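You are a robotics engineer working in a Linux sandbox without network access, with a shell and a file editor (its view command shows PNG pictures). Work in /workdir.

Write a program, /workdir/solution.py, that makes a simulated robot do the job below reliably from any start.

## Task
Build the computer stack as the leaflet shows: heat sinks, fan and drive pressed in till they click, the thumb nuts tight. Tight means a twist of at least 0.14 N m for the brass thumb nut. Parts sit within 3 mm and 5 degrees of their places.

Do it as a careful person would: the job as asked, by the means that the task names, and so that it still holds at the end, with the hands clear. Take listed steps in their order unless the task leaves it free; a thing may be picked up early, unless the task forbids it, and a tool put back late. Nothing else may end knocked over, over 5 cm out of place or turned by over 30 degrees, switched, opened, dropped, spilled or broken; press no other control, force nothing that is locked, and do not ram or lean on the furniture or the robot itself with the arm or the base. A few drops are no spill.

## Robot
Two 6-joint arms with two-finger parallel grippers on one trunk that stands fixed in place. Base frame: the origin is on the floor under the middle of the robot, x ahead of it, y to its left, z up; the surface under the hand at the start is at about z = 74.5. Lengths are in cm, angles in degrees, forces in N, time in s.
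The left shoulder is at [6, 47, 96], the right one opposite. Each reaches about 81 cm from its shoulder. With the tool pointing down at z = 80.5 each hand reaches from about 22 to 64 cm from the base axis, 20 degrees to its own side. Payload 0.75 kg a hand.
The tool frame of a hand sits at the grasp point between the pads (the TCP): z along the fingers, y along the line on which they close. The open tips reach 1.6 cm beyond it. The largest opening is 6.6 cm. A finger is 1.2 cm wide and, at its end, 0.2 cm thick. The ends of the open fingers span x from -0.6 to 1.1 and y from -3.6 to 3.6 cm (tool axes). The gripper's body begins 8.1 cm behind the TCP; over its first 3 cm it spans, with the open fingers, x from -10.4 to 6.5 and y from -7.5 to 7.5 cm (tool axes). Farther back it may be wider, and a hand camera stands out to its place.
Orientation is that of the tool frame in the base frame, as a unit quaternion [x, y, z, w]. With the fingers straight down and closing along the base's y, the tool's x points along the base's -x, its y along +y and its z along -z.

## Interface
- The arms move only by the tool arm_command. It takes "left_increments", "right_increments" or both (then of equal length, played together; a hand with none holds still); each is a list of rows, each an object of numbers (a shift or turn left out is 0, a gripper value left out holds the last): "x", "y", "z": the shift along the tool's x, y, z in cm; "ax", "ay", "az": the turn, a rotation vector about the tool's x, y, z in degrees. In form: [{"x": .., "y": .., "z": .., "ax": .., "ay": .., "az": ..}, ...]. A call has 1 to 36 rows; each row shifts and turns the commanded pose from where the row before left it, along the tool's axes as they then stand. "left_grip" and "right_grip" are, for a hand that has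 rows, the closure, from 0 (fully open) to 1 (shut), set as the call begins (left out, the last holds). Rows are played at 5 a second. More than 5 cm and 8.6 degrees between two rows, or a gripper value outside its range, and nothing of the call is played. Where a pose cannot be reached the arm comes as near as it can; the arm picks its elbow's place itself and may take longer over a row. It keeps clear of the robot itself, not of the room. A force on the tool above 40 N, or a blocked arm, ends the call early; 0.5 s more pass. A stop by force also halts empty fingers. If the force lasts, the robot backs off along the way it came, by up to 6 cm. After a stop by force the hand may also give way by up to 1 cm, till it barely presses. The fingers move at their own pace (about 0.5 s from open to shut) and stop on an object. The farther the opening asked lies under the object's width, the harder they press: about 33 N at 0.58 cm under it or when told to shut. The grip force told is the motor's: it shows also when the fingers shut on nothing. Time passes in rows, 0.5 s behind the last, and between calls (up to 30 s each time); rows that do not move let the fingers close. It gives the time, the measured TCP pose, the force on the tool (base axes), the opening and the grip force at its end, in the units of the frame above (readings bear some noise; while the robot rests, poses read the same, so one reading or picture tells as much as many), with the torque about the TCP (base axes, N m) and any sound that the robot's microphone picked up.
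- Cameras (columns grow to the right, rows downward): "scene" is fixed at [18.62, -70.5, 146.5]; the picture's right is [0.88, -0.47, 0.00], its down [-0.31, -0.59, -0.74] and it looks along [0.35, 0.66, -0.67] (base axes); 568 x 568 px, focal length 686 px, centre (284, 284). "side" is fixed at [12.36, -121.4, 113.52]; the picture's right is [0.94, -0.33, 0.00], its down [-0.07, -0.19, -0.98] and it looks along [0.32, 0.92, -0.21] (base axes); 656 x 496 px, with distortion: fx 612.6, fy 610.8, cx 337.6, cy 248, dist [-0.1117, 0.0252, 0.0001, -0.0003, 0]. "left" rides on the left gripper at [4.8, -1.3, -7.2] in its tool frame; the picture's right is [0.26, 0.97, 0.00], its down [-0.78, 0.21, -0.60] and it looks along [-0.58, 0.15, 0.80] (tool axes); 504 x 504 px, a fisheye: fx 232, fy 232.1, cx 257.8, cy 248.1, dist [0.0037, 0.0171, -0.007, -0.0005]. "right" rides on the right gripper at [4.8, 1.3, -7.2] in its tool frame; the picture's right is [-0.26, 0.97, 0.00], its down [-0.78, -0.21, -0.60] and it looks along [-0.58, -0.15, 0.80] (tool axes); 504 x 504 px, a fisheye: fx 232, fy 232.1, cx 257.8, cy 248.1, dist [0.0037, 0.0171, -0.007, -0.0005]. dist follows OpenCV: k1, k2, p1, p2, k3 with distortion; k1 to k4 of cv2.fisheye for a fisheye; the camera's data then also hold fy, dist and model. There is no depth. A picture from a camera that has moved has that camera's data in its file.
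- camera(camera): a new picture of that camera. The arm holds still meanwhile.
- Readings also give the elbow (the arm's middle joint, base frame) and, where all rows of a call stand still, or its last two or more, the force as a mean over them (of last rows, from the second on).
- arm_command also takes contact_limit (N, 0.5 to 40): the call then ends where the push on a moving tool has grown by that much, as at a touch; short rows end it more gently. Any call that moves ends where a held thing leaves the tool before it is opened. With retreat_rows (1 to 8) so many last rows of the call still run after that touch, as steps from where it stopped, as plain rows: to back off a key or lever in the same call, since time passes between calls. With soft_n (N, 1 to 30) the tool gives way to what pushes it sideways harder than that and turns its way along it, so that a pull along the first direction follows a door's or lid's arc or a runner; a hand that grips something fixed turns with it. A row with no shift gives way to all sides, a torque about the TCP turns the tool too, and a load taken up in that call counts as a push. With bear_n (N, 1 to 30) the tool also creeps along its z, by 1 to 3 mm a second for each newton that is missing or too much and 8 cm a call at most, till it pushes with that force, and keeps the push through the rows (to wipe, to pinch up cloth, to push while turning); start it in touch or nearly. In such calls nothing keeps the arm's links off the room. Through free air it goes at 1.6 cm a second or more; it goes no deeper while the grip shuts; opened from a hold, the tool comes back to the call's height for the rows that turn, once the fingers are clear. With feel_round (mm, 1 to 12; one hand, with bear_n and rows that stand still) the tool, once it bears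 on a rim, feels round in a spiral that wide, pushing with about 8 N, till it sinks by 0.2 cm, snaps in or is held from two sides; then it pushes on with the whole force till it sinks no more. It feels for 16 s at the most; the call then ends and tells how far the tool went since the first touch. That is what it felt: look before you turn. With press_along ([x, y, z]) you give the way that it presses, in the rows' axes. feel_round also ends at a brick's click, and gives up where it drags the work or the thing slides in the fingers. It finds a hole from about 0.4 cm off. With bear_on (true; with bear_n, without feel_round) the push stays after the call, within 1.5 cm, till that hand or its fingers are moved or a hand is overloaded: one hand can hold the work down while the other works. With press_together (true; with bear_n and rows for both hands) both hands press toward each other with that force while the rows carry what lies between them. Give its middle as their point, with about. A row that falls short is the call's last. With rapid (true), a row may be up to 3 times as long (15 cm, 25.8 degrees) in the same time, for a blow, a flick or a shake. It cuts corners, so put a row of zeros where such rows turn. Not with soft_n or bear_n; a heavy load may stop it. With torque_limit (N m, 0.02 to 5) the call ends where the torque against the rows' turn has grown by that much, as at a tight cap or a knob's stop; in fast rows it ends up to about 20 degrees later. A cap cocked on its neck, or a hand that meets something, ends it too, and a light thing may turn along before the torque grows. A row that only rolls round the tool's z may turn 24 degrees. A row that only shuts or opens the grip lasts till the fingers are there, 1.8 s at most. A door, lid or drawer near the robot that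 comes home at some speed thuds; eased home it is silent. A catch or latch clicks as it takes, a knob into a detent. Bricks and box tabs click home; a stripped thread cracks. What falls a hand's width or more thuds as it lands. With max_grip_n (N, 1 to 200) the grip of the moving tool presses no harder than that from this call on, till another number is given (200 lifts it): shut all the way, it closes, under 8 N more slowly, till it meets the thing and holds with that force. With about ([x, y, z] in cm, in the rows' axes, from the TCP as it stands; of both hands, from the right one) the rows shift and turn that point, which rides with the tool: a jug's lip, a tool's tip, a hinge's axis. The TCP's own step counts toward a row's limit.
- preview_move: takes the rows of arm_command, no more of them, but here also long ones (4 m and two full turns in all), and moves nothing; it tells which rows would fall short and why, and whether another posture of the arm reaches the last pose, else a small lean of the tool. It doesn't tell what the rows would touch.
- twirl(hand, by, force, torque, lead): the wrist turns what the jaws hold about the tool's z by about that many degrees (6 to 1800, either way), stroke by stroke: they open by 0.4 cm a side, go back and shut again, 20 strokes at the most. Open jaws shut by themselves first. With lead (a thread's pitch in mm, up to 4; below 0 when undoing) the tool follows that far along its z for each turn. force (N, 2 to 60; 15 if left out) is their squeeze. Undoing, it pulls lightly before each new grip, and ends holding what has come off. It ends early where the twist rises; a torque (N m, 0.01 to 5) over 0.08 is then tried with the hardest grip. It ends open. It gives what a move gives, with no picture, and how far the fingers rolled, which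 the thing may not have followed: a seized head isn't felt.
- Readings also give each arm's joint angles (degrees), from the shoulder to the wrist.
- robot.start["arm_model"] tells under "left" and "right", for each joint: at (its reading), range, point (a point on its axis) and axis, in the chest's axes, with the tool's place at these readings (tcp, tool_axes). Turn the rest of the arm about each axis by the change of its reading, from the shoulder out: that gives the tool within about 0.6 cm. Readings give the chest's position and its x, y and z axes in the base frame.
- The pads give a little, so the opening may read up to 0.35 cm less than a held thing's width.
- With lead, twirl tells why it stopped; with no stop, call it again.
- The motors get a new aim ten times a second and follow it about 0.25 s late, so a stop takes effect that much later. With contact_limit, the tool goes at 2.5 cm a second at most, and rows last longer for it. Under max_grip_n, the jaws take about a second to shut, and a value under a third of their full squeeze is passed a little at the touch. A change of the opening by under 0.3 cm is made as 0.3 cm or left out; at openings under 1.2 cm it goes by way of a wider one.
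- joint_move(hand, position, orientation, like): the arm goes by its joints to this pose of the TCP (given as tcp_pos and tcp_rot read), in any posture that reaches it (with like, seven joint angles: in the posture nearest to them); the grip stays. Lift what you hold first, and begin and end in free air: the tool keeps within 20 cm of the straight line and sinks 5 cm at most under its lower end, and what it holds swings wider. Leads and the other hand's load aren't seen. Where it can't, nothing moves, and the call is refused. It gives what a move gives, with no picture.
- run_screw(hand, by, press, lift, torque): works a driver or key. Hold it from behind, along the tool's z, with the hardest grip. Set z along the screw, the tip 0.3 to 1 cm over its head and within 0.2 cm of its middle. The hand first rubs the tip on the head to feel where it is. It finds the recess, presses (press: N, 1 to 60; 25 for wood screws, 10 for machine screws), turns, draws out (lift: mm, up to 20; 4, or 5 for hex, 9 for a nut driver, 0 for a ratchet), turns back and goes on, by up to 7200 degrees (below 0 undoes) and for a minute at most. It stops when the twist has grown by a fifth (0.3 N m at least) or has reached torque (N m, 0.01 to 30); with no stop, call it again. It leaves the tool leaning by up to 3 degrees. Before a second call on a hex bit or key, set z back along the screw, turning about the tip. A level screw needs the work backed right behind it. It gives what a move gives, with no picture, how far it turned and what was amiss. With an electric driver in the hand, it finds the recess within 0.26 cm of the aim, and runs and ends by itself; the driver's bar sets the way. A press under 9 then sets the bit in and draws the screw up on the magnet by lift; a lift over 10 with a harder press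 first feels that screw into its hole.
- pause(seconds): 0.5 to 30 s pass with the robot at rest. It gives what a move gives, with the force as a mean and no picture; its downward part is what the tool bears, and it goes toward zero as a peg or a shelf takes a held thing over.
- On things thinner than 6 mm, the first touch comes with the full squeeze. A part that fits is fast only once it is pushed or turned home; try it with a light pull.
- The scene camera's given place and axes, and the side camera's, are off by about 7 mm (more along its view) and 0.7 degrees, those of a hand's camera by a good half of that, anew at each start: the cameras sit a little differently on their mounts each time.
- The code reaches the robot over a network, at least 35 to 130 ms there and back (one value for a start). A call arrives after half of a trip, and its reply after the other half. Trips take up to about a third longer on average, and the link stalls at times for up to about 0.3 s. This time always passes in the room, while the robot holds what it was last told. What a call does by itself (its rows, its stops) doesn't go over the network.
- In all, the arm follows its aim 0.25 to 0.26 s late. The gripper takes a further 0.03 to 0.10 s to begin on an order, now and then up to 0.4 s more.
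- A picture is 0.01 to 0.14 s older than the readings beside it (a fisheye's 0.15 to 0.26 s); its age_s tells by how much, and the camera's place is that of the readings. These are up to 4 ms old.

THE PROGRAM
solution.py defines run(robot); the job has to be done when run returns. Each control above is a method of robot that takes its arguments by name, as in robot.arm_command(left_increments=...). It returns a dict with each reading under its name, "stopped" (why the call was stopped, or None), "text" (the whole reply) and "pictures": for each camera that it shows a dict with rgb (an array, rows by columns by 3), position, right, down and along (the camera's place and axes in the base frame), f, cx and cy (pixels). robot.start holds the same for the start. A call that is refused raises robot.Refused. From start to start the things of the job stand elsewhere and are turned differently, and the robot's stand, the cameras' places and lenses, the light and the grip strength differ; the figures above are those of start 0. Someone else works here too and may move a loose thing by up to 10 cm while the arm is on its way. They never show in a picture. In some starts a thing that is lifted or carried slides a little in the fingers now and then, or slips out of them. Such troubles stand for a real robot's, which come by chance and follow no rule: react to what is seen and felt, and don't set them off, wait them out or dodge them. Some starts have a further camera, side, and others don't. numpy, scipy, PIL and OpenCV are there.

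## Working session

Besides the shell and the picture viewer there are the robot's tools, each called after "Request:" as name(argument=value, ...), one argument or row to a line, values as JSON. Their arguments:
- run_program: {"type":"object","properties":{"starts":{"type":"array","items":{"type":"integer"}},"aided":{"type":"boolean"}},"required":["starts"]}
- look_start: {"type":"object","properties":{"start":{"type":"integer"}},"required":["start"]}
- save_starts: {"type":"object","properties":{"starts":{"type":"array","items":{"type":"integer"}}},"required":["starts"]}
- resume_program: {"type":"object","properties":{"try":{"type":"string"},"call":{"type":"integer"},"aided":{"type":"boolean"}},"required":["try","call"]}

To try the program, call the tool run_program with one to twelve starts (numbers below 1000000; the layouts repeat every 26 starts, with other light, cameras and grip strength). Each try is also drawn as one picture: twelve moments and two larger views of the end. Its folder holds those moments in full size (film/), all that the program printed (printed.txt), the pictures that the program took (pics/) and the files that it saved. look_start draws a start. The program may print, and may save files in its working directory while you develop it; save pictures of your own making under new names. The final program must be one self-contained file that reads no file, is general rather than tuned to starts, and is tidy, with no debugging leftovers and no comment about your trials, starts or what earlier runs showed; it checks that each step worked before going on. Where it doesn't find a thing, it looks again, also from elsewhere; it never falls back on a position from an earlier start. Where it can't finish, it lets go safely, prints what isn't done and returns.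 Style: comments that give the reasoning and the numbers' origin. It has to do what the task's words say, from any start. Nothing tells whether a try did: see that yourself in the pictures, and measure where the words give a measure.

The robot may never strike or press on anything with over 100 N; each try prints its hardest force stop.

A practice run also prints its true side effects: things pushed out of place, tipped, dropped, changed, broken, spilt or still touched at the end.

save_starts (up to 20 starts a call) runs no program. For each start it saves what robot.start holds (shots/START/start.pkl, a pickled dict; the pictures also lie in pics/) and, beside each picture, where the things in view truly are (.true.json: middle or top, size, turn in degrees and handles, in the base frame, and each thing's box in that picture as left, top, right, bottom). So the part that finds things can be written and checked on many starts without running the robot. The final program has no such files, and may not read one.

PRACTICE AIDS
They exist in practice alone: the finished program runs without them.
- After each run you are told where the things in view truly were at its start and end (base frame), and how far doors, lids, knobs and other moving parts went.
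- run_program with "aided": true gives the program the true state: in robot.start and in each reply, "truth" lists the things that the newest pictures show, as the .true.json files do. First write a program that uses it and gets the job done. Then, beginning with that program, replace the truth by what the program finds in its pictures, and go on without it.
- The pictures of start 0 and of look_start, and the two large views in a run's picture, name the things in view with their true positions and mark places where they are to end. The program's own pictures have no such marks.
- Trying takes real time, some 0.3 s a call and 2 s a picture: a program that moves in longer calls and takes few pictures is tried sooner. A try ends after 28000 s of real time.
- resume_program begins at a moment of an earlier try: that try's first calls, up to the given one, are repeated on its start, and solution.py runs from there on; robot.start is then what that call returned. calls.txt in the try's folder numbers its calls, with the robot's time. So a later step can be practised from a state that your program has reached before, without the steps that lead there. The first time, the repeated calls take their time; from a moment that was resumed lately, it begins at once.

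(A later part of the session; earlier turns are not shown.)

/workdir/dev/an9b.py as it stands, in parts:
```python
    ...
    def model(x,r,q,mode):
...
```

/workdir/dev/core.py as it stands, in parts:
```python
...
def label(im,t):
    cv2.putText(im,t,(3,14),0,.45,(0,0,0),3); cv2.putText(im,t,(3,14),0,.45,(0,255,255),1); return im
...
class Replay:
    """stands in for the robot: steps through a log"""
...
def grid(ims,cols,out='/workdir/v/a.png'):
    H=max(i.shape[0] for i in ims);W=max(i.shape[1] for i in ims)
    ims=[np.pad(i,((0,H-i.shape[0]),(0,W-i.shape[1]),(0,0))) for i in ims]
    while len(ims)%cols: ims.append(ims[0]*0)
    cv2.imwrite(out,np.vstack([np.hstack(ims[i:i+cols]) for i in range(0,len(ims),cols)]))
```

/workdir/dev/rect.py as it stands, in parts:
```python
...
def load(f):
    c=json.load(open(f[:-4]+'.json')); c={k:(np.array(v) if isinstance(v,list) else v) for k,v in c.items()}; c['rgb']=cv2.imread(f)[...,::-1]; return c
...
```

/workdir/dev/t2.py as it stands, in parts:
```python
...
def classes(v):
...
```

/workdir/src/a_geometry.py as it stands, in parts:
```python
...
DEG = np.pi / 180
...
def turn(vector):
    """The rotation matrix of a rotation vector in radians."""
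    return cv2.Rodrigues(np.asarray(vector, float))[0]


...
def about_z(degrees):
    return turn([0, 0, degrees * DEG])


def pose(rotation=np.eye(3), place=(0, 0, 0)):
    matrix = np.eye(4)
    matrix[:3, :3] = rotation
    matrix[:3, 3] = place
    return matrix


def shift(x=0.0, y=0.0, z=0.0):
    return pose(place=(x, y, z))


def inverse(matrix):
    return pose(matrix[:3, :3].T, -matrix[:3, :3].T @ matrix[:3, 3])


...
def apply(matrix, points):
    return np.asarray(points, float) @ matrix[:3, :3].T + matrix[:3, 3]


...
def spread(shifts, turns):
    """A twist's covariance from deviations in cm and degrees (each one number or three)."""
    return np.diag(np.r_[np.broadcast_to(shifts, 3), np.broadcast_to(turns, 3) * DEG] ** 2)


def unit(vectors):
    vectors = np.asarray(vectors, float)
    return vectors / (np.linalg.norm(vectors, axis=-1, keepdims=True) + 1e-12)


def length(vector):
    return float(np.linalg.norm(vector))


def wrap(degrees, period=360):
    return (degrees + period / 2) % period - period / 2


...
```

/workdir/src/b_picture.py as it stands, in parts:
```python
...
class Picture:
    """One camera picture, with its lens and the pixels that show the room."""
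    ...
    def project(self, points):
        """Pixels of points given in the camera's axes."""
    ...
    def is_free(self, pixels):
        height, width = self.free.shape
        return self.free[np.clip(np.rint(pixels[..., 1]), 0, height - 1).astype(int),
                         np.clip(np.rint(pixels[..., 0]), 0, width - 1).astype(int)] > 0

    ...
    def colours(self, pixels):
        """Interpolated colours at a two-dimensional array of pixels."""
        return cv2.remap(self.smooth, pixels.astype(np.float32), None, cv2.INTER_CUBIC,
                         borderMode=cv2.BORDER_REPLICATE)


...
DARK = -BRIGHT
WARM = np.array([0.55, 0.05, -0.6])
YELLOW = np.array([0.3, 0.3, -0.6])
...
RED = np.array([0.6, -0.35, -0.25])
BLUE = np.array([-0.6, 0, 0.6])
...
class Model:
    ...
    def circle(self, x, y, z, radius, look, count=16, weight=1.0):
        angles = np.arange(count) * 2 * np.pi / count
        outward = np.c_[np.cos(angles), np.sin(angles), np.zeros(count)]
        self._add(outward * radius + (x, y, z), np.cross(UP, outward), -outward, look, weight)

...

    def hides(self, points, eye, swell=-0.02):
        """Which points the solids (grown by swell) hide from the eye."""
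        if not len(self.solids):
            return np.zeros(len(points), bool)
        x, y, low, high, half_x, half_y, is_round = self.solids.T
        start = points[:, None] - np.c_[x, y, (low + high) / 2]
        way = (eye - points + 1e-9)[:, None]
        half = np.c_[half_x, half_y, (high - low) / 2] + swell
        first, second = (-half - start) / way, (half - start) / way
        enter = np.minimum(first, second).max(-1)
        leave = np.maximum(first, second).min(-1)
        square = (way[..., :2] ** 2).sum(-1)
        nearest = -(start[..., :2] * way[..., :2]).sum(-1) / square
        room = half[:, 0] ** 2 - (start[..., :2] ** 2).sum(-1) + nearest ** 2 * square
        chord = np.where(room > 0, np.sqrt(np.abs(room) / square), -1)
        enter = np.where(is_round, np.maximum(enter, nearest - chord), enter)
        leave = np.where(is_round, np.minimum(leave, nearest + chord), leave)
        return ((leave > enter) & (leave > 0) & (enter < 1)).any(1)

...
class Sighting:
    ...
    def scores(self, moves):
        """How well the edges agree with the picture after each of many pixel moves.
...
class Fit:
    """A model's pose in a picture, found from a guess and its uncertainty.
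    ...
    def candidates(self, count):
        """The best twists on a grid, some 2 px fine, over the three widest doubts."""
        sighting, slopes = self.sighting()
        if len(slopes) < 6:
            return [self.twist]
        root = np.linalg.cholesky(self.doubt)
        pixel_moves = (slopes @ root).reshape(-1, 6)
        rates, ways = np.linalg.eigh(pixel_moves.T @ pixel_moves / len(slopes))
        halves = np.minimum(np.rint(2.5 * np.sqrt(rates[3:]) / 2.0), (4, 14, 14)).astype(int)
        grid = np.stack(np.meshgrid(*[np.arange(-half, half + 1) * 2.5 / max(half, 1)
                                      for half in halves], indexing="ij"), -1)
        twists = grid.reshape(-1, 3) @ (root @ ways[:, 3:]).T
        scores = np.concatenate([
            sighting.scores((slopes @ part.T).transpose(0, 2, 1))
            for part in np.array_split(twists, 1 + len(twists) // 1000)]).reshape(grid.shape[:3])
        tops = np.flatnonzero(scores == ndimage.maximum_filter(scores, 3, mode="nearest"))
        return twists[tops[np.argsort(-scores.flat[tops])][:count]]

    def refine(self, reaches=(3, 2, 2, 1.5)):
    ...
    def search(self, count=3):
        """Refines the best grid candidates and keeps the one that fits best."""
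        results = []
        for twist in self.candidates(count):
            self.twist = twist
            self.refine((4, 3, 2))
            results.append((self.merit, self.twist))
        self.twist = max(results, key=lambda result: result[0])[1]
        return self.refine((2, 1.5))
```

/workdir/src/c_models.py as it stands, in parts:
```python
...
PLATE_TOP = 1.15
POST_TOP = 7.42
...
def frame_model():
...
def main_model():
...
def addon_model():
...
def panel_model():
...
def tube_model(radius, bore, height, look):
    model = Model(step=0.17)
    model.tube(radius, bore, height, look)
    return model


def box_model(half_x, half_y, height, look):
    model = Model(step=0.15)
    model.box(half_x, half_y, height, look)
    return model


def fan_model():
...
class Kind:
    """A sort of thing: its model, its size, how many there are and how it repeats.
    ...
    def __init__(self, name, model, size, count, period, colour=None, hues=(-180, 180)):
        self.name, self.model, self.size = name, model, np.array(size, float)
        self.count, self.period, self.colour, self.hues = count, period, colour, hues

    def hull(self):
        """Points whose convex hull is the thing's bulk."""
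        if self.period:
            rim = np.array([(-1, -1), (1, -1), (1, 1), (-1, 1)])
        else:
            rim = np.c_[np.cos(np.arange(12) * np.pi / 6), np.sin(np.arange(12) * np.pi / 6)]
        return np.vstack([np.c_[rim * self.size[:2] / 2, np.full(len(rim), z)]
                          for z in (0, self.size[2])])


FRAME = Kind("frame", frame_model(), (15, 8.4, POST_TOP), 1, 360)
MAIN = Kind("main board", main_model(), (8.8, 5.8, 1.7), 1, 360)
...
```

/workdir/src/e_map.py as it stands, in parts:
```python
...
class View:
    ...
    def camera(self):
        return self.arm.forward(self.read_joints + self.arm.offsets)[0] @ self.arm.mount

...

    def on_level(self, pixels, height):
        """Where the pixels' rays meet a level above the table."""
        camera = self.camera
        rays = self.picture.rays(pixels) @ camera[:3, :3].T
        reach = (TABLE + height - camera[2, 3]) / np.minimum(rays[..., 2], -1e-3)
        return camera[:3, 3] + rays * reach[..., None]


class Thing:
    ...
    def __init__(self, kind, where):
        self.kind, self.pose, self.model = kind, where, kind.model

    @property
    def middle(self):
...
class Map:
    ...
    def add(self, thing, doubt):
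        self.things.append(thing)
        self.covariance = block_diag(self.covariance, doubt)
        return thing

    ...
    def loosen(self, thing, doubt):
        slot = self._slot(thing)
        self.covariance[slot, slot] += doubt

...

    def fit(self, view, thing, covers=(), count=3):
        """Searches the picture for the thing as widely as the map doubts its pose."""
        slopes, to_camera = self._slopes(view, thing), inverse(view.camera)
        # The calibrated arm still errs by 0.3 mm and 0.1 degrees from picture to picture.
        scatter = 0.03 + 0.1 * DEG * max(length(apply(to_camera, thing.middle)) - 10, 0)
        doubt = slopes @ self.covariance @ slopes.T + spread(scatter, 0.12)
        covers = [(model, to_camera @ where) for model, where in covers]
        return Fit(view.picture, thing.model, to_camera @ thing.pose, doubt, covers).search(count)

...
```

View /workdir/start0/pics/000_scene.png

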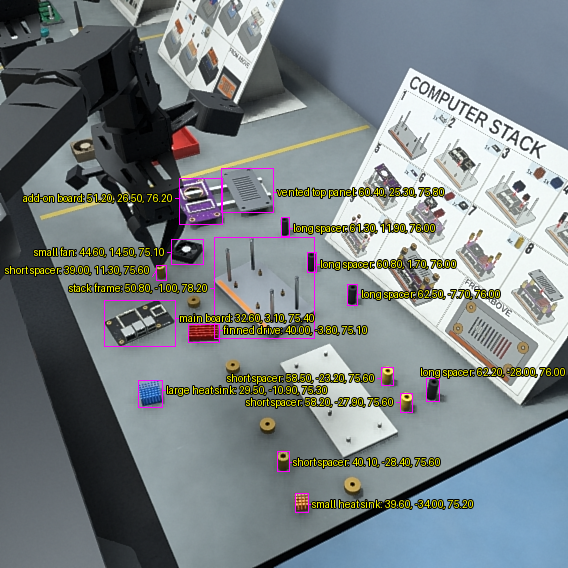

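```bash
cd /workdir; cat dev/show.py dev/zoom.py mont.py; python3 -c "
import json,glob
t=json.load(open(glob.glob('shots/0/pics/*scene.true.json')[0]))
print(type(t)); 
for x in (t if isinstance(t,list) else t['things']): print(x)
"; OMP_NUM_THREADS=1 python3 dev/show.py v/a.png 3 1 012_start0:2,4,6,8 2>&1 | tail -3
```

```text
# show.py out cols scale log.pkl:idx,idx ...   (idx among camera calls)
exec(open('/workdir/dev/core.py').read())
out,cols,sc=sys.argv[1],int(sys.argv[2]),float(sys.argv[3]); ims=[]
for a in sys.argv[4:]:
    f,ix=a.split(':'); log=pickle.load(open(f'/workdir/runs/{f}/log.pkl','rb'))
    P=[list(e[2]['pictures'].values())[0] for e in log if e[0]=='camera']
    for i in (range(len(P)) if ix=='' else map(int,ix.split(','))):
        ims.append(label(cv2.resize(np.ascontiguousarray(P[i]['rgb'][...,::-1]),None,fx=sc,fy=sc,interpolation=cv2.INTER_AREA if sc<1 else cv2.INTER_CUBIC),f'{f[-7:]}:{i}'))
while len(ims)%cols: ims.append(ims[0]*0)
cv2.imwrite(out,np.vstack([np.hstack(ims[i:i+cols]) for i in range(0,len(ims),cols)]))
# zoom.py out cols scale halfsize run:idx:x,y ...
exec(open('/workdir/dev/core.py').read())
out,cols,sc,hs=sys.argv[1],int(sys.argv[2]),float(sys.argv[3]),int(sys.argv[4]); ims=[]
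for a in sys.argv[5:]:
    f,i,xy=a.split(':'); log=pickle.load(open(f'/workdir/runs/{f}/log.pkl','rb')); x,y=map(int,xy.split(','))
    P=[list(e[2]['pictures'].values())[0] for e in log if e[0]=='camera']
    im=np.pad(P[int(i)]['rgb'][...,::-1],((hs,hs),(hs,hs),(0,0)))[y:y+2*hs,x:x+2*hs]
    im=(255*(im/255)**.8).astype(np.uint8)
    ims.append(label(cv2.resize(im,None,fx=sc,fy=sc,interpolation=cv2.INTER_CUBIC),f'{f[-7:]}:{i}'))
while len(ims)%cols: ims.append(ims[0]*0)
cv2.imwrite(out,np.vstack([np.hstack(ims[i:i+cols]) for i in range(0,len(ims),cols)]))
import sys, cv2, numpy as np
def mont(ims, cols, size=None):
    h=max(i.shape[0] for i in ims); w=max(i.shape[1] for i in ims)
    rows=(len(ims)+cols-1)//cols
    out=np.zeros((rows*h,cols*w,3),np.uint8)
    for k,i in enumerate(ims):
        r,c=divmod(k,cols); out[r*h:r*h+i.shape[0],c*w:c*w+i.shape[1]]=i
    return out
if __name__=='__main__':
    out=sys.argv[1]; cols=int(sys.argv[2]); sc=float(sys.argv[3])
    ims=[cv2.resize(cv2.imread(f),None,fx=sc,fy=sc,interpolation=cv2.INTER_CUBIC if sc>1 else cv2.INTER_AREA) for f in sys.argv[4:]]
    cv2.imwrite(out,mont(ims,cols))
<class 'dict'>
{'name': 'stack frame', 'centre': [50.8, -1.0, 78.2], 'size': [15.0, 8.4, 7.4], 'yaw': -80.0, 'tilt': 0, 'foot_top_z': [74.5, 81.9], 'box': [214, 237, 314, 338]}
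{'name': 'main board', 'centre': [32.6, 3.1, 75.4], 'size': [8.8, 5.8, 1.7], 'yaw': 6.0, 'tilt': 0, 'foot_top_z': [74.5, 76.2], 'box': [104, 300, 175, 346]}
{'name': 'add-on board', 'centre': [51.2, 26.5, 76.2], 'size': [12.8, 5.9, 1.0], 'yaw': -98.0, 'tilt': 0, 'foot_top_z': [75.7, 76.7], 'box': [179, 178, 222, 224]}
{'name': 'vented top panel', 'centre': [60.4, 25.3, 75.8], 'size': [12.8, 5.9, 0.3], 'yaw': -98.0, 'tilt': 0, 'foot_top_z': [75.7, 76.0], 'box': [221, 168, 273, 212]}
{'name': 'long spacer', 'centre': [61.3, 11.9, 76.0], 'size': [1.4, 1.4, 3.0], 'yaw': -70.0, 'tilt': 0, 'foot_top_z': [74.5, 77.5], 'box': [281, 217, 289, 236]}
{'name': 'short spacer', 'centre': [40.1, -28.4, 75.6], 'size': [1.4, 1.4, 2.2], 'yaw': 113.0, 'tilt': 0, 'foot_top_z': [74.5, 76.7], 'box': [277, 451, 289, 471]}
{'name': 'long spacer', 'centre': [60.8, 1.7, 76.0], 'size': [1.4, 1.4, 3.0], 'yaw': -64.0, 'tilt': 0, 'foot_top_z': [74.5, 77.5], 'box': [307, 252, 316, 272]}
{'name': 'short spacer', 'centre': [39.0, 11.3, 75.6], 'size': [1.4, 1.4, 2.2], 'yaw': 70.0, 'tilt': 0, 'foot_top_z': [74.5, 76.7], 'box': [156, 265, 166, 280]}
{'name': 'long spacer', 'centre': [62.5, -7.7, 76.0], 'size': [1.4, 1.4, 3.0], 'yaw': -110.0, 'tilt': 0, 'foot_top_z': [74.5, 77.5], 'box': [347, 284, 357, 305]}
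{'name': 'short spacer', 'centre': [58.2, -27.9, 75.6], 'size': [1.4, 1.4, 2.2], 'yaw': -86.0, 'tilt': 0, 'foot_top_z': [74.5, 76.7], 'box': [400, 393, 412, 412]}
{'name': 'long spacer', 'centre': [62.2, -28.0, 76.0], 'size': [1.4, 1.4, 3.0], 'yaw': 24.0, 'tilt': 0, 'foot_top_z': [74.5, 77.5], 'box': [426, 378, 439, 401]}
{'name': 'short spacer', 'centre': [58.5, -23.2, 75.6], 'size': [1.4, 1.4, 2.2], 'yaw': 0.0, 'tilt': 0, 'foot_top_z': [74.5, 76.7], 'box': [381, 367, 393, 385]}
{'name': 'large heat sink', 'centre': [29.5, -10.9, 75.3], 'size': [2.6, 2.6, 1.6], 'yaw': -12.0, 'tilt': 0, 'foot_top_z': [74.5, 76.1], 'box': [138, 380, 162, 407]}
{'name': 'small heat sink', 'centre': [39.6, -34.0, 75.2], 'size': [1.4, 1.4, 1.4], 'yaw': 66.0, 'tilt': 0, 'foot_top_z': [74.5, 75.9], 'box': [295, 493, 308, 512]}
{'name': 'small fan', 'centre': [44.6, 14.5, 75.1], 'size': [4.0, 4.0, 1.2], 'yaw': 41.0, 'tilt': 0, 'foot_top_z': [74.5, 75.7], 'box': [171, 239, 203, 264]}
{'name': 'finned drive', 'centre': [40.0, -3.8, 75.1], 'size': [2.2, 4.2, 1.2], 'yaw': 65.0, 'tilt': 0, 'foot_top_z': [74.5, 75.7], 'box': [188, 324, 219, 342]}
```

View /workdir/v/a.png

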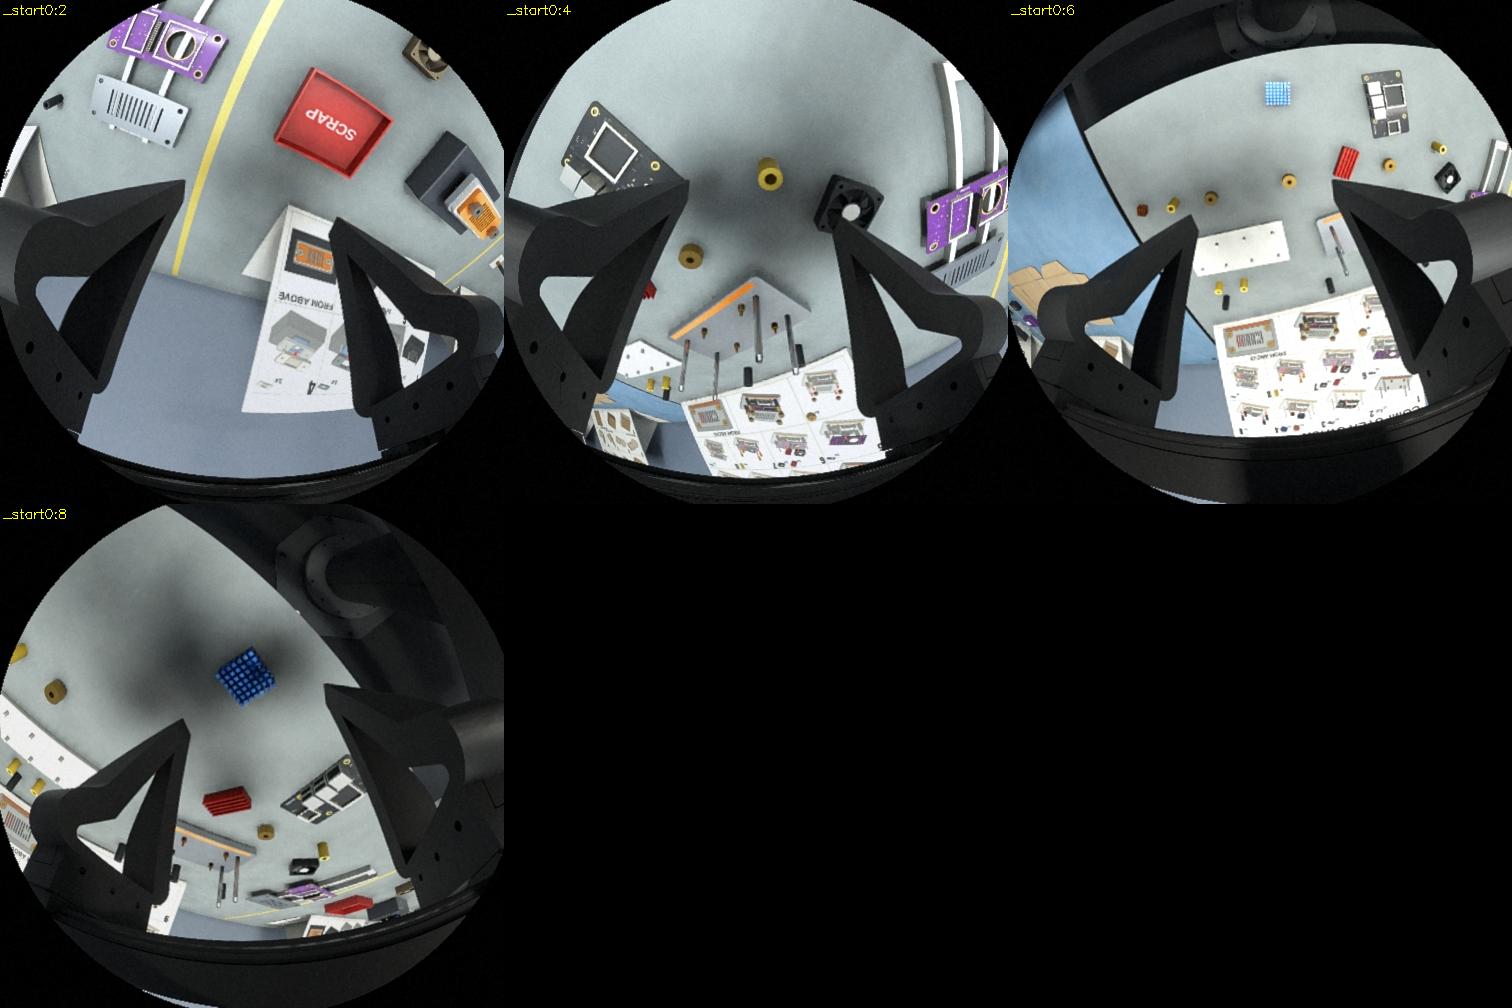

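```bash
cd /workdir; cat > dev/lay.py <<'E'
exec(open('/workdir/dev/core.py').read())
ims=[]
for s in range(26):
    st=pickle.load(open(f'shots/{s}/start.pkl','rb')); p=Picture(st['pictures']['scene'])
    k=3.0; X,Y=np.meshgrid(np.arange(88,18,-1/k),np.arange(62,-42,-1/k),indexing='ij')
    px=p.project(apply(inverse(p.told),np.stack([X,Y,X*0+75],-1)))
    im=cv2.remap(p.rgb,px.astype(np.float32),None,cv2.INTER_LINEAR)[...,::-1].astype(np.uint8).copy()
    f=lambda x,y:(int((62-y)*k),int((88-x)*k))
    cv2.circle(im,f(6,47),int(58*k),(0,255,0),1); cv2.circle(im,f(6,-47),int(58*k),(0,0,255),1)
    ims.append(label(im,str(s)))
grid(ims[:25],5)
E
python3 dev/lay.py
```

```text
(no output)
```

View /workdir/v/a.png

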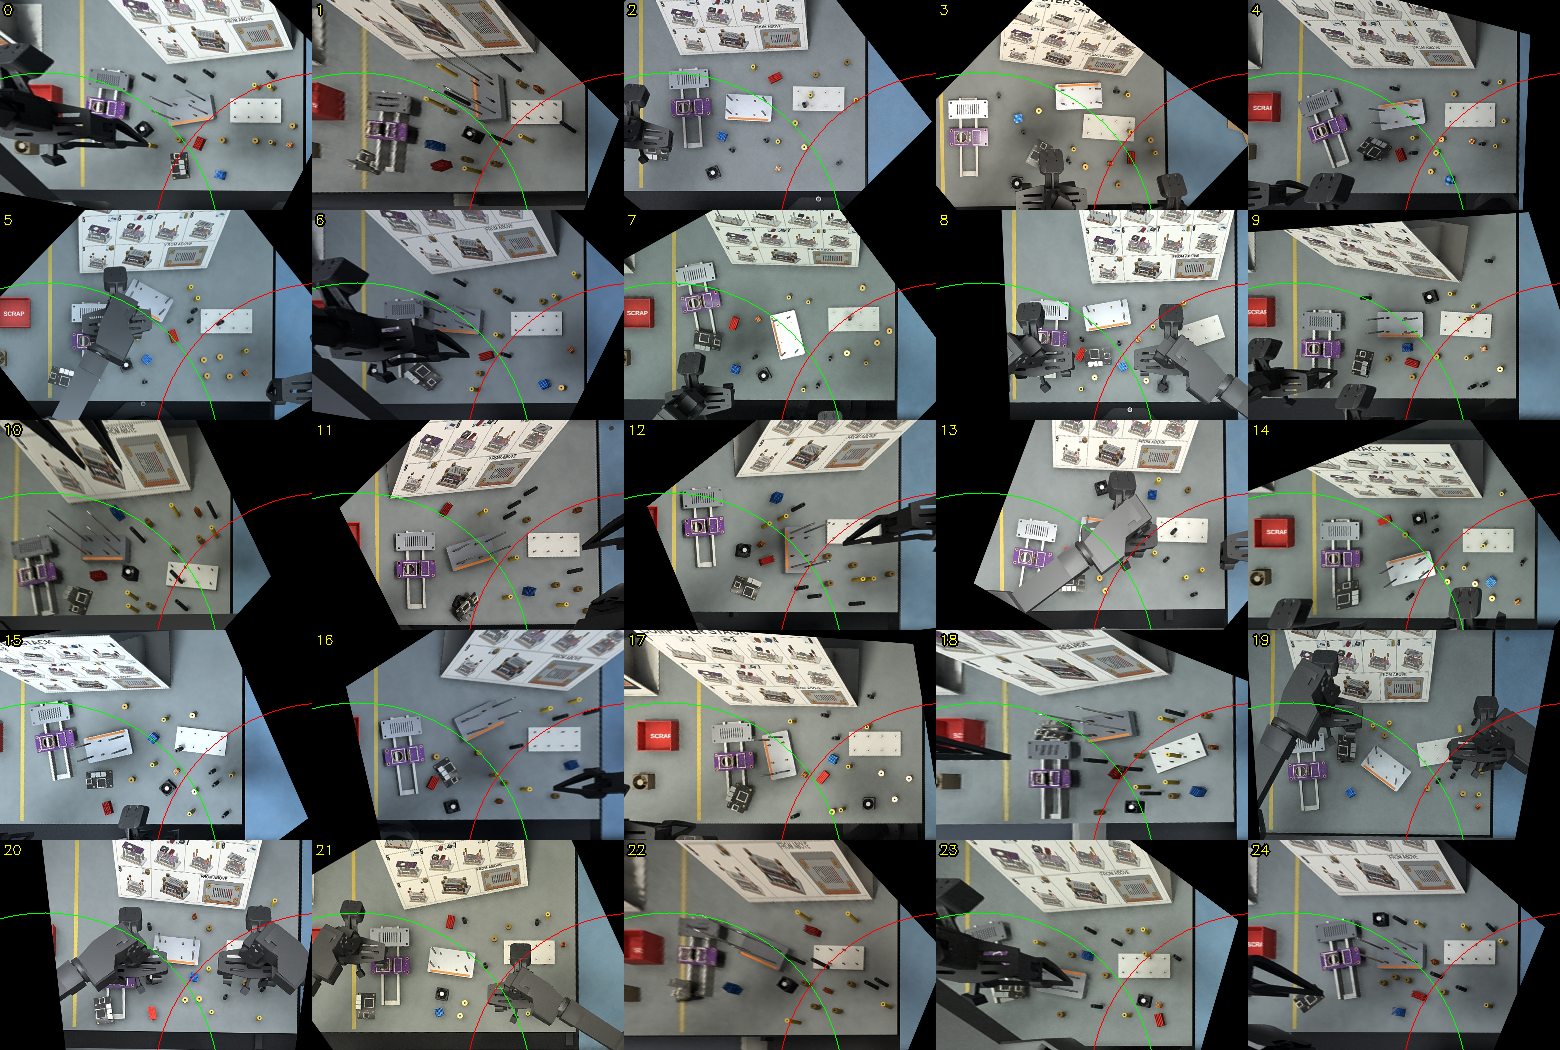

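```bash
cd /workdir; cat > /tmp/lf.py <<'E'
exec(open('/workdir/dev/core.py').read())
st=pickle.load(open('shots/0/start.pkl','rb')); p=Picture(st['pictures']['scene']); c=p.told
ray=lambda px: p.rays(px)@c[:3,:3].T
g=lambda px: c[:3,3]+ray(px)*(74.5-c[2,3])/ray(px)[2]
a,b=g([326,245]),g([523,404]); print(a,b,length(a-b))
n=unit(b-a); r=ray([409,68]); t=c[:3,3]+r*((a-c[:3,3])@n)/(r@n); print(t,t-a,length(t-a))
r=Replay('012_start7')
ims=[]
for run in ('012_start7','012_start19','012_start22','012_start70'):
  r=Replay(run)
  for v in [v for v in r.views if v.camera[2,3]>98][2:]:
    cam=v.camera; u=(np.indices((600,600)).transpose(1,2,0)-299.5)/210
    rays=np.stack([-u[...,0],-u[...,1],-np.ones((600,600))],-1)@cam[:3,:3]
    px=v.picture.project(rays).astype(np.float32)
    im=cv2.remap(v.picture.rgb*(.3+.7*v.picture.free[...,None]),px,None,cv2.INTER_LINEAR)[...,::-1]
    ims.append(label(cv2.resize(im,(260,260),interpolation=cv2.INTER_AREA).astype(np.uint8),'%.0f %.0f'%tuple(cam[:2,3])))
  ims=ims[:len(ims)//6*6]
grid(ims,6)
E
OMP_NUM_THREADS=1 python3 /tmp/lf.py
```

```text
[66.51  5.3  74.5 ] [ 72.56 -35.42  74.5 ] 41.174362060552085
[ 80.89   7.44 101.6 ] [14.38  2.14 27.1 ] 30.756317538003735
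```

View /workdir/v/a.png

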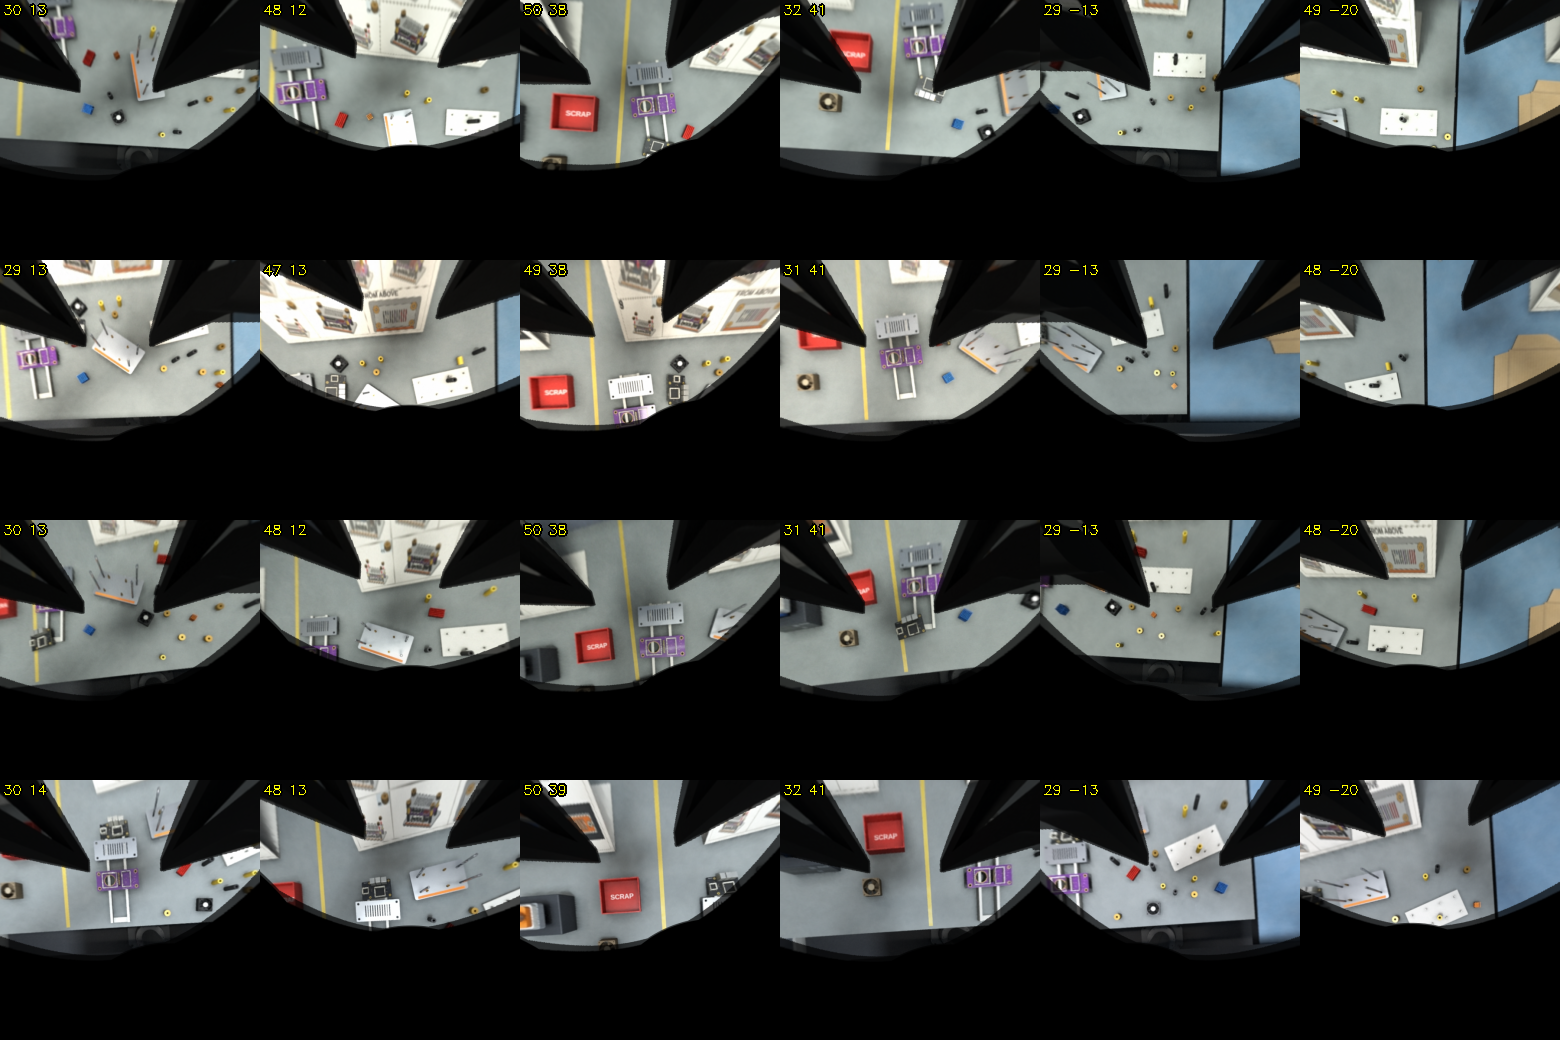

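```bash
cd /workdir
python3 - <<'E'
import re
s=open('src/b_picture.py').read()
s=s.replace('''        """The best twists on a grid, some 2 px fine, over the three widest doubts."""
        sighting, slopes = self.sighting()
        if len(slopes) < 6:
            return [self.twist]
''','''        """The best scores and twists on a grid, some 2 px fine, over the three widest doubts."""
        sighting, slopes = self.sighting()
        if len(slopes) < 6:
            return [(0.0, self.twist)]
''')
s=s.replace('''        return twists[tops[np.argsort(-scores.flat[tops])][:count]]
''','''        return [(scores.flat[top], twists[top])
                for top in tops[np.argsort(-scores.flat[tops])][:count]]
''')
s=s.replace("for twist in self.candidates(count):","for _, twist in self.candidates(count):")
open('src/b_picture.py','w').write(s)

s=open('src/c_models.py').read()
a=s.index('FRAME = Kind(')
s=s[:a]+'''FRAME = Kind("frame", frame_model(), (15, 8.4, POST_TOP), 1, 360, "warm", (12, 39))
MAIN = Kind("main board", main_model(), (8.8, 5.8, 1.7), 1, 360, "dark")
ADDON = Kind("add-on board", addon_model(), (12.8, 5.9, 1.0), 1, 360, "purple")
PANEL = Kind("top panel", panel_model(), (12.8, 5.9, 0.3), 1, 180, "striped")
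FAN = Kind("fan", fan_model(), (4, 4, 1.2), 1, 90, "dark")
DRIVE = Kind("drive", box_model(1.1, 2.1, 1.2, RED), (2.2, 4.2, 1.2), 1, 180, "red")
LARGE_SINK = Kind("large heat sink", box_model(1.3, 1.3, 1.6, BLUE), (2.6, 2.6, 1.6), 1, 90,
                  "blue")
SMALL_SINK = Kind("small heat sink", box_model(0.7, 0.7, 1.4, WARM), (1.4, 1.4, 1.4), 1, 90,
                  "warm", (10, 28))
LONG_SPACER = Kind("long spacer", tube_model(0.7, 0.32, 3.0, DARK), (1.4, 1.4, 3.0), 4, 0, "dark")
SHORT_SPACER = Kind("short spacer", tube_model(0.7, 0.32, 2.2, YELLOW), (1.4, 1.4, 2.2), 4, 0,
                    "warm", (38, 70))
NUT = Kind("thumb nut", tube_model(0.9, 0.25, 1.0, WARM), (1.8, 1.8, 1.0), 4, 0, "warm", (28, 48))
BOARDS = (MAIN, ADDON, PANEL)
SPACERS = (LONG_SPACER, SHORT_SPACER)
SMALL_PARTS = (FAN, DRIVE, LARGE_SINK, SMALL_SINK, LONG_SPACER, SHORT_SPACER, NUT)
KINDS = (FRAME, ADDON, PANEL, MAIN) + SMALL_PARTS
'''
s=s.replace('''    def hull(self):
        """Points whose convex hull is the thing's bulk."""
        if self.period:
            rim = np.array([(-1, -1), (1, -1), (1, 1), (-1, 1)])
        else:
            rim = np.c_[np.cos(np.arange(12) * np.pi / 6), np.sin(np.arange(12) * np.pi / 6)]
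        return np.vstack([np.c_[rim * self.size[:2] / 2, np.full(len(rim), z)]
                          for z in (0, self.size[2])])
''','')
s=s.replace('''        self.count, self.period, self.colour, self.hues = count, period, colour, hues

''','''        self.count, self.period, self.colour, self.hues = count, period, colour, hues
''')
open('src/c_models.py','w').write(s)

s=open('src/b_picture.py').read()
s=s.replace('''    def hides(self, points, eye''','''    def corners(self):
        """For each solid, points whose convex hull it is."""
        square = np.array([(-1, -1), (1, -1), (1, 1), (-1, 1)])
        ring = np.c_[np.cos(np.arange(12) * np.pi / 6), np.sin(np.arange(12) * np.pi / 6)]
        for x, y, low, high, half_x, half_y, is_round in self.solids:
            rim = (ring if is_round else square) * (half_x, half_y) + (x, y)
            yield np.vstack([np.c_[rim, np.full(len(rim), z)] for z in (low, high)])

    def hides(self, points, eye''')
open('src/b_picture.py','w').write(s)

s=open('src/a_geometry.py').read()
s=s.replace('''def unit(vectors):''','''def in_own_axes(doubt, where):
    """A covariance given in the base's axes, in those of a pose."""
    both = block_diag(where[:3, :3], where[:3, :3])
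    return both.T @ doubt @ both


def unit(vectors):''')
open('src/a_geometry.py','w').write(s)

s=open('src/e_map.py').read()
s=s.replace('''
    def on_level(self, pixels, height):
        """Where the pixels' rays meet a level above the table."""
        camera = self.camera
        rays = self.picture.rays(pixels) @ camera[:3, :3].T
        reach = (TABLE + height - camera[2, 3]) / np.minimum(rays[..., 2], -1e-3)
        return camera[:3, 3] + rays * reach[..., None]
''','')
s=s.replace('''        self.kind, self.pose, self.model = kind, where, kind.model
''','''        self.kind, self.pose, self.model = kind, where, kind.model
        self.misses = 0
''')
s=s.replace("self.covariance = block_diag(self.covariance, doubt)","self.covariance = block_diag(self.covariance, in_own_axes(doubt, thing.pose))")
s=s.replace("self.covariance[slot, slot] += doubt","self.covariance[slot, slot] += in_own_axes(doubt, thing.pose)")
s=s.replace('''    def fit(self, view, thing, covers=(), count=3):
        """Searches the picture for the thing as widely as the map doubts its pose."""''','''    def fit(self, view, thing, covers=()):
        """A fit that is to search as widely as the map doubts the thing's pose."""''')
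s=s.replace("doubt, covers).search(count)","doubt, covers)")
open('src/e_map.py','w').write(s)
E
cat > src/f_finder.py <<'E'
# ---------------------------------------------------------------------------
# Finding things that are not on the map yet
# ---------------------------------------------------------------------------

RACK = 1.2   # the height on which the long boards wait


def disc(radius):
    size = 2 * max(round(radius), 1) + 1
    return cv2.getStructuringElement(cv2.MORPH_ELLIPSE, (size, size))


def grown(mask, radius):
    return cv2.dilate(mask.astype(np.uint8), disc(radius)) > 0


def closed(mask, radius):
    return cv2.morphologyEx(mask.astype(np.uint8), cv2.MORPH_CLOSE, disc(radius)) > 0


def opened(mask, radius):
    return cv2.morphologyEx(mask.astype(np.uint8), cv2.MORPH_OPEN, disc(radius)) > 0


def fill_hull(image, pixels, value=1):
    hull = cv2.convexHull(np.clip(pixels, -5000, 5000).astype(np.float32))
    cv2.fillConvexPoly(image, np.rint(hull * 16).astype(np.int32), value, shift=4)
    return image


class Overhead:
    """A view redrawn as a camera in its place would see it looking straight down.

    Columns run along the base's x and rows along its y. The pixels are sorted
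    into classes by their colour relative to the grey table's.
    """

    HALF, FOCAL = 300, 210.0   # to 55 degrees from the vertical, about as fine as the fisheye

    def __init__(self, view):
        self.view, camera = view, view.camera
        self.eye = camera[:3, 3]
        self.scale = self.FOCAL / (self.eye[2] - TABLE)
        grid = np.indices((2 * self.HALF,) * 2, np.float32)[::-1].transpose(1, 2, 0)
        rays = np.dstack([grid - self.HALF, np.full(grid.shape[:2], -self.FOCAL, np.float32)])
        source = view.picture.project(rays @ camera[:3, :3].astype(np.float32))
        self.free = view.picture.is_free(source)
        self.ground = self.places(grid, 0)
        rgb = view.picture.colours(source).clip(1, 255)
        if view.arm.tint is None:
            # The middle of the table's near side, where the first picture is taken.
            middle = np.abs(self.ground[..., :2] - (36, 5)).max(-1) < 12
            view.arm.tint = np.median(rgb[self.free & middle], 0)
        hue, saturation, value = cv2.split(cv2.cvtColor(rgb / view.arm.tint, cv2.COLOR_RGB2HSV))
        self.hue = wrap(hue)
        self.grey = self.free & (saturation < 0.13)
        self.value = value = value / np.median(value[self.grey | ~self.grey.any()])
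        # Shadows are wide and soft, so darkness is judged against a median over 14 cm.
        coarse = (np.where(self.free, value, 1)[::5, ::5].clip(0, 1.1) * 200).astype(np.uint8)
        around = cv2.resize(cv2.medianBlur(coarse, min(2 * int(1.4 * self.scale) + 1, 61)),
                            value.shape) / 200
        coloured = self.free & (saturation > 0.27) & (saturation * value > 0.12)
        self.classes = {name: coloured & (self.hue > low) & (self.hue <= high)
                        for name, low, high in (("warm", 12, 72), ("red", -18, 12),
                                                ("blue", -170, -125), ("purple", -110, -35))}
        self.classes["dark"] = self.free & (value < 0.62 * around) & ~coloured
        self.slope = np.dstack([cv2.Sobel(np.log(value + 0.15), -1, *order, scale=1 / 8)
                                for order in ((1, 0), (0, 1))]) * opened(self.free, 2)[..., None]
        self.classes["striped"] = self._striped() & ~coloured
        self.bare = self._bare()

    def pixels(self, points):
        below = np.maximum(self.eye[2] - points[..., 2:], 1)
        return self.HALF + self.FOCAL * (points[..., :2] - self.eye[:2]) / below

    def places(self, pixels, height):
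        """Where the pixels' rays meet a level above the table."""
        flat = (pixels - self.HALF) / self.FOCAL * (self.eye[2] - TABLE - height) + self.eye[:2]
        return np.concatenate([flat, np.full_like(flat[..., :1], TABLE + height)], -1)

    def _striped(self):
        """Fields of parallel lines, such as the panel's slots."""
        x, y = self.slope[..., 0], self.slope[..., 1]
        xx, xy, yy = (cv2.GaussianBlur(product, (0, 0), 0.35 * self.scale)
                      for product in (x * x, x * y, y * y))
        aligned = np.hypot(xx - yy, 2 * xy)
        return opened((aligned > 0.6 * (xx + yy)) & (aligned > 0.03 ** 2), 1.1 * self.scale)

    def _bare(self):
        """Large even areas of the table's colour. The white peg plate is too bright for it."""
        even = self.grey & (cv2.blur(np.linalg.norm(self.slope, axis=-1), (3, 3)) < 0.035)
        count, labels, stats, _ = cv2.connectedComponentsWithStats(opened(even, 1).astype(np.uint8))
        bare = np.zeros_like(even)
        for label in range(1, count):
            if stats[label, cv2.CC_STAT_AREA] > 40 * self.scale ** 2:
                area = labels == label
                bare |= area & (0.5 < np.median(self.value[area]) < 1.2)
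        return bare

    def silhouette(self, model, where):
        image = np.zeros(self.free.shape, np.uint8)
        for corners in model.corners():
            fill_hull(image, self.pixels(apply(where, corners)))
        return image > 0

    def blobs(self, colour, hidden):
        """The patches of a class, closed over the gaps between fins and slots."""
        mask = opened(closed(self.classes[colour] & ~hidden, 0.25 * self.scale), 1)
        count, labels, stats, _ = cv2.connectedComponentsWithStats(mask.astype(np.uint8))
        return [Blob(self, labels == label) for label in range(1, count)
                if stats[label, cv2.CC_STAT_AREA] > 0.8 * self.scale ** 2]


class Blob:
    """A patch of one class in an overhead view."""

    def __init__(self, overhead, mask):
        self.overhead, self.mask = overhead, mask
        self.pixels = cv2.findNonZero(mask.astype(np.uint8))[:, 0].astype(np.float32)
        self.hue = np.median(overhead.hue[mask])
        self.hull = cv2.convexHull(self.pixels)[:, 0]
        self.area = cv2.contourArea(self.hull) / overhead.scale ** 2

    def rectangle(self, height):
        """The middle, heading, length and width of the rectangle round it on a level."""
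        flat = self.overhead.places(self.hull, height)[:, :2].astype(np.float32)
        middle, sides, angle = cv2.minAreaRect(flat)
        return (np.r_[middle, TABLE + height], angle + 90 * (sides[1] > sides[0]),
                max(sides), min(sides))

    def overlap(self, model, where, visible):
        """Shared over joint area of its hull and a model's visible silhouette."""
        shape = self.overhead.silhouette(model, where)
        own = fill_hull(np.zeros(shape.shape, np.uint8), self.hull) > 0
        if np.count_nonzero(shape & visible) < 0.7 * np.count_nonzero(shape):
            return 0.0
        return np.count_nonzero(shape & own & visible) / np.count_nonzero((shape | own) & visible)


def frame_guesses(blob):
    """The orange stripe is 13.2 x 0.7 cm; the plate lies to either side of it."""
    middle, yaw, long, wide = blob.rectangle(PLATE_TOP)
    if not (8 < long < 15 and wide < 1.6):
        return []
    return [pose(about_z(yaw + flip), middle) @ shift(0, 3.645, -PLATE_TOP) for flip in (0, 180)]


def board_guesses(kind, blob):
    """The purple board shows whole, the panel by its field of slots (7.3 x 3.3 cm)."""
    middle, yaw, long, wide = blob.rectangle(RACK)
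    longs, wides = ((9, 15), (4.5, 8)) if kind is ADDON else ((5, 14), (2.2, 7.5))
    if not (longs[0] < long < longs[1] and wides[0] < wide < wides[1]):
        return []
    return [pose(about_z(yaw + flip), middle) for flip in range(0, 360, kind.period)]


def main_guesses(blob):
    """The main board may lean on something, and may form one blob with a dark neighbour."""
    middle, yaw, long, wide = blob.rectangle(0.9)
    if not (6.5 < long < 16 and 3.8 < wide < 12):
        return []
    tilts = [np.eye(3)] + [turn(about_z(way) @ (20 * DEG, 0, 0)) for way in range(0, 360, 45)]
    return [pose(about_z(yaw + spin) @ tilt, middle) @ shift(z=-0.3)
            for spin in range(0, 360, 18) for tilt in tilts]


def part_guesses(kind, blob, visible):
    """The resting pose whose silhouette covers the blob best, if it does so well."""
    width, depth, height = kind.size
    if not 0.5 * width * depth < blob.area < 1.4 * (width + 0.3) * (depth + 1.5 * height):
        return []
    rests = [(about_z(yaw), height / 2) for yaw in range(0, max(kind.period, 1), 10)]
    if not kind.period:
        rests += [(about_z(yaw) @ turn((0, np.pi / 2, 0)), width / 2) for yaw in range(0, 180, 15)]
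    moments = cv2.moments(blob.hull)
    centre = np.array([moments["m10"], moments["m01"]]) / moments["m00"]
    guesses = [pose(rotation, blob.overhead.places(centre, level)) @ shift(z=-height / 2)
               for rotation, level in rests]
    overlaps = np.array([blob.overlap(kind.model, guess, visible) for guess in guesses])
    return [guesses[k] for k in {0 if not kind.period else overlaps.argmax(), overlaps.argmax()}
            if overlaps[k] > 0.55]


def recognise(kind, blob, visible, covers):
    """The best fit of a kind to a blob, with the guess it came from; or None."""
    view = blob.overhead.view
    if not kind.hues[0] <= blob.hue <= kind.hues[1]:
        return None
    if kind is FRAME:
        guesses, doubt = frame_guesses(blob), spread([1.0, 0.3, 0.5], [3, 3, 2])
    elif kind is MAIN:
        guesses, doubt = main_guesses(blob), spread([0.7, 0.7, 0.6], [7, 7, 5])
    elif kind in BOARDS:
        guesses, doubt = board_guesses(kind, blob), spread([0.8, 0.4, 0.6], [3, 3, 4])
    else:
        guesses, doubt = part_guesses(kind, blob, visible), spread(0.25, [2.5, 2.5, 7])
    to_camera = inverse(view.camera)
    covers = [(model, to_camera @ where) for model, where in covers]
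    fits = [Fit(view.picture, kind.model, to_camera @ guess, in_own_axes(doubt, guess), covers)
            for guess in guesses]
    if len(fits) > 8:
        fits = sorted(fits, key=lambda fit: -fit.candidates(1)[0][0])[:8]
    return max((fit.search() for fit in fits), key=lambda fit: fit.merit, default=None)
E
cat > dev/t3.py <<'E'
exec(open('/workdir/dev/core.py').read())
Arm.tint=None
ims=[]
for run in sys.argv[1:]:
    r=Replay(run); V=[v for v in r.views if v.camera[2,3]>98][2:]
    for i,v in enumerate(V[:6]):
        t0=time.time(); o=Overhead(v); t1=time.time()
        im=np.dstack([(o.value.clip(0,2)*110).astype(np.uint8)]*3); im[o.bare,1]+=25
        for k,c in dict(warm=(0,200,255),red=(0,0,255),blue=(255,100,0),purple=(255,0,255),dark=(0,255,0),striped=(255,255,0)).items(): im[o.classes[k]]=c
        im[~o.free]=0
        if i in(0,1,2,5): ims.append(im[:,150:520])
print(t1-t0)
grid(ims,4)
E
OMP_NUM_THREADS=1 python3 dev/t3.py 012_start7 012_start19
```

```text
0.11933493614196777
```

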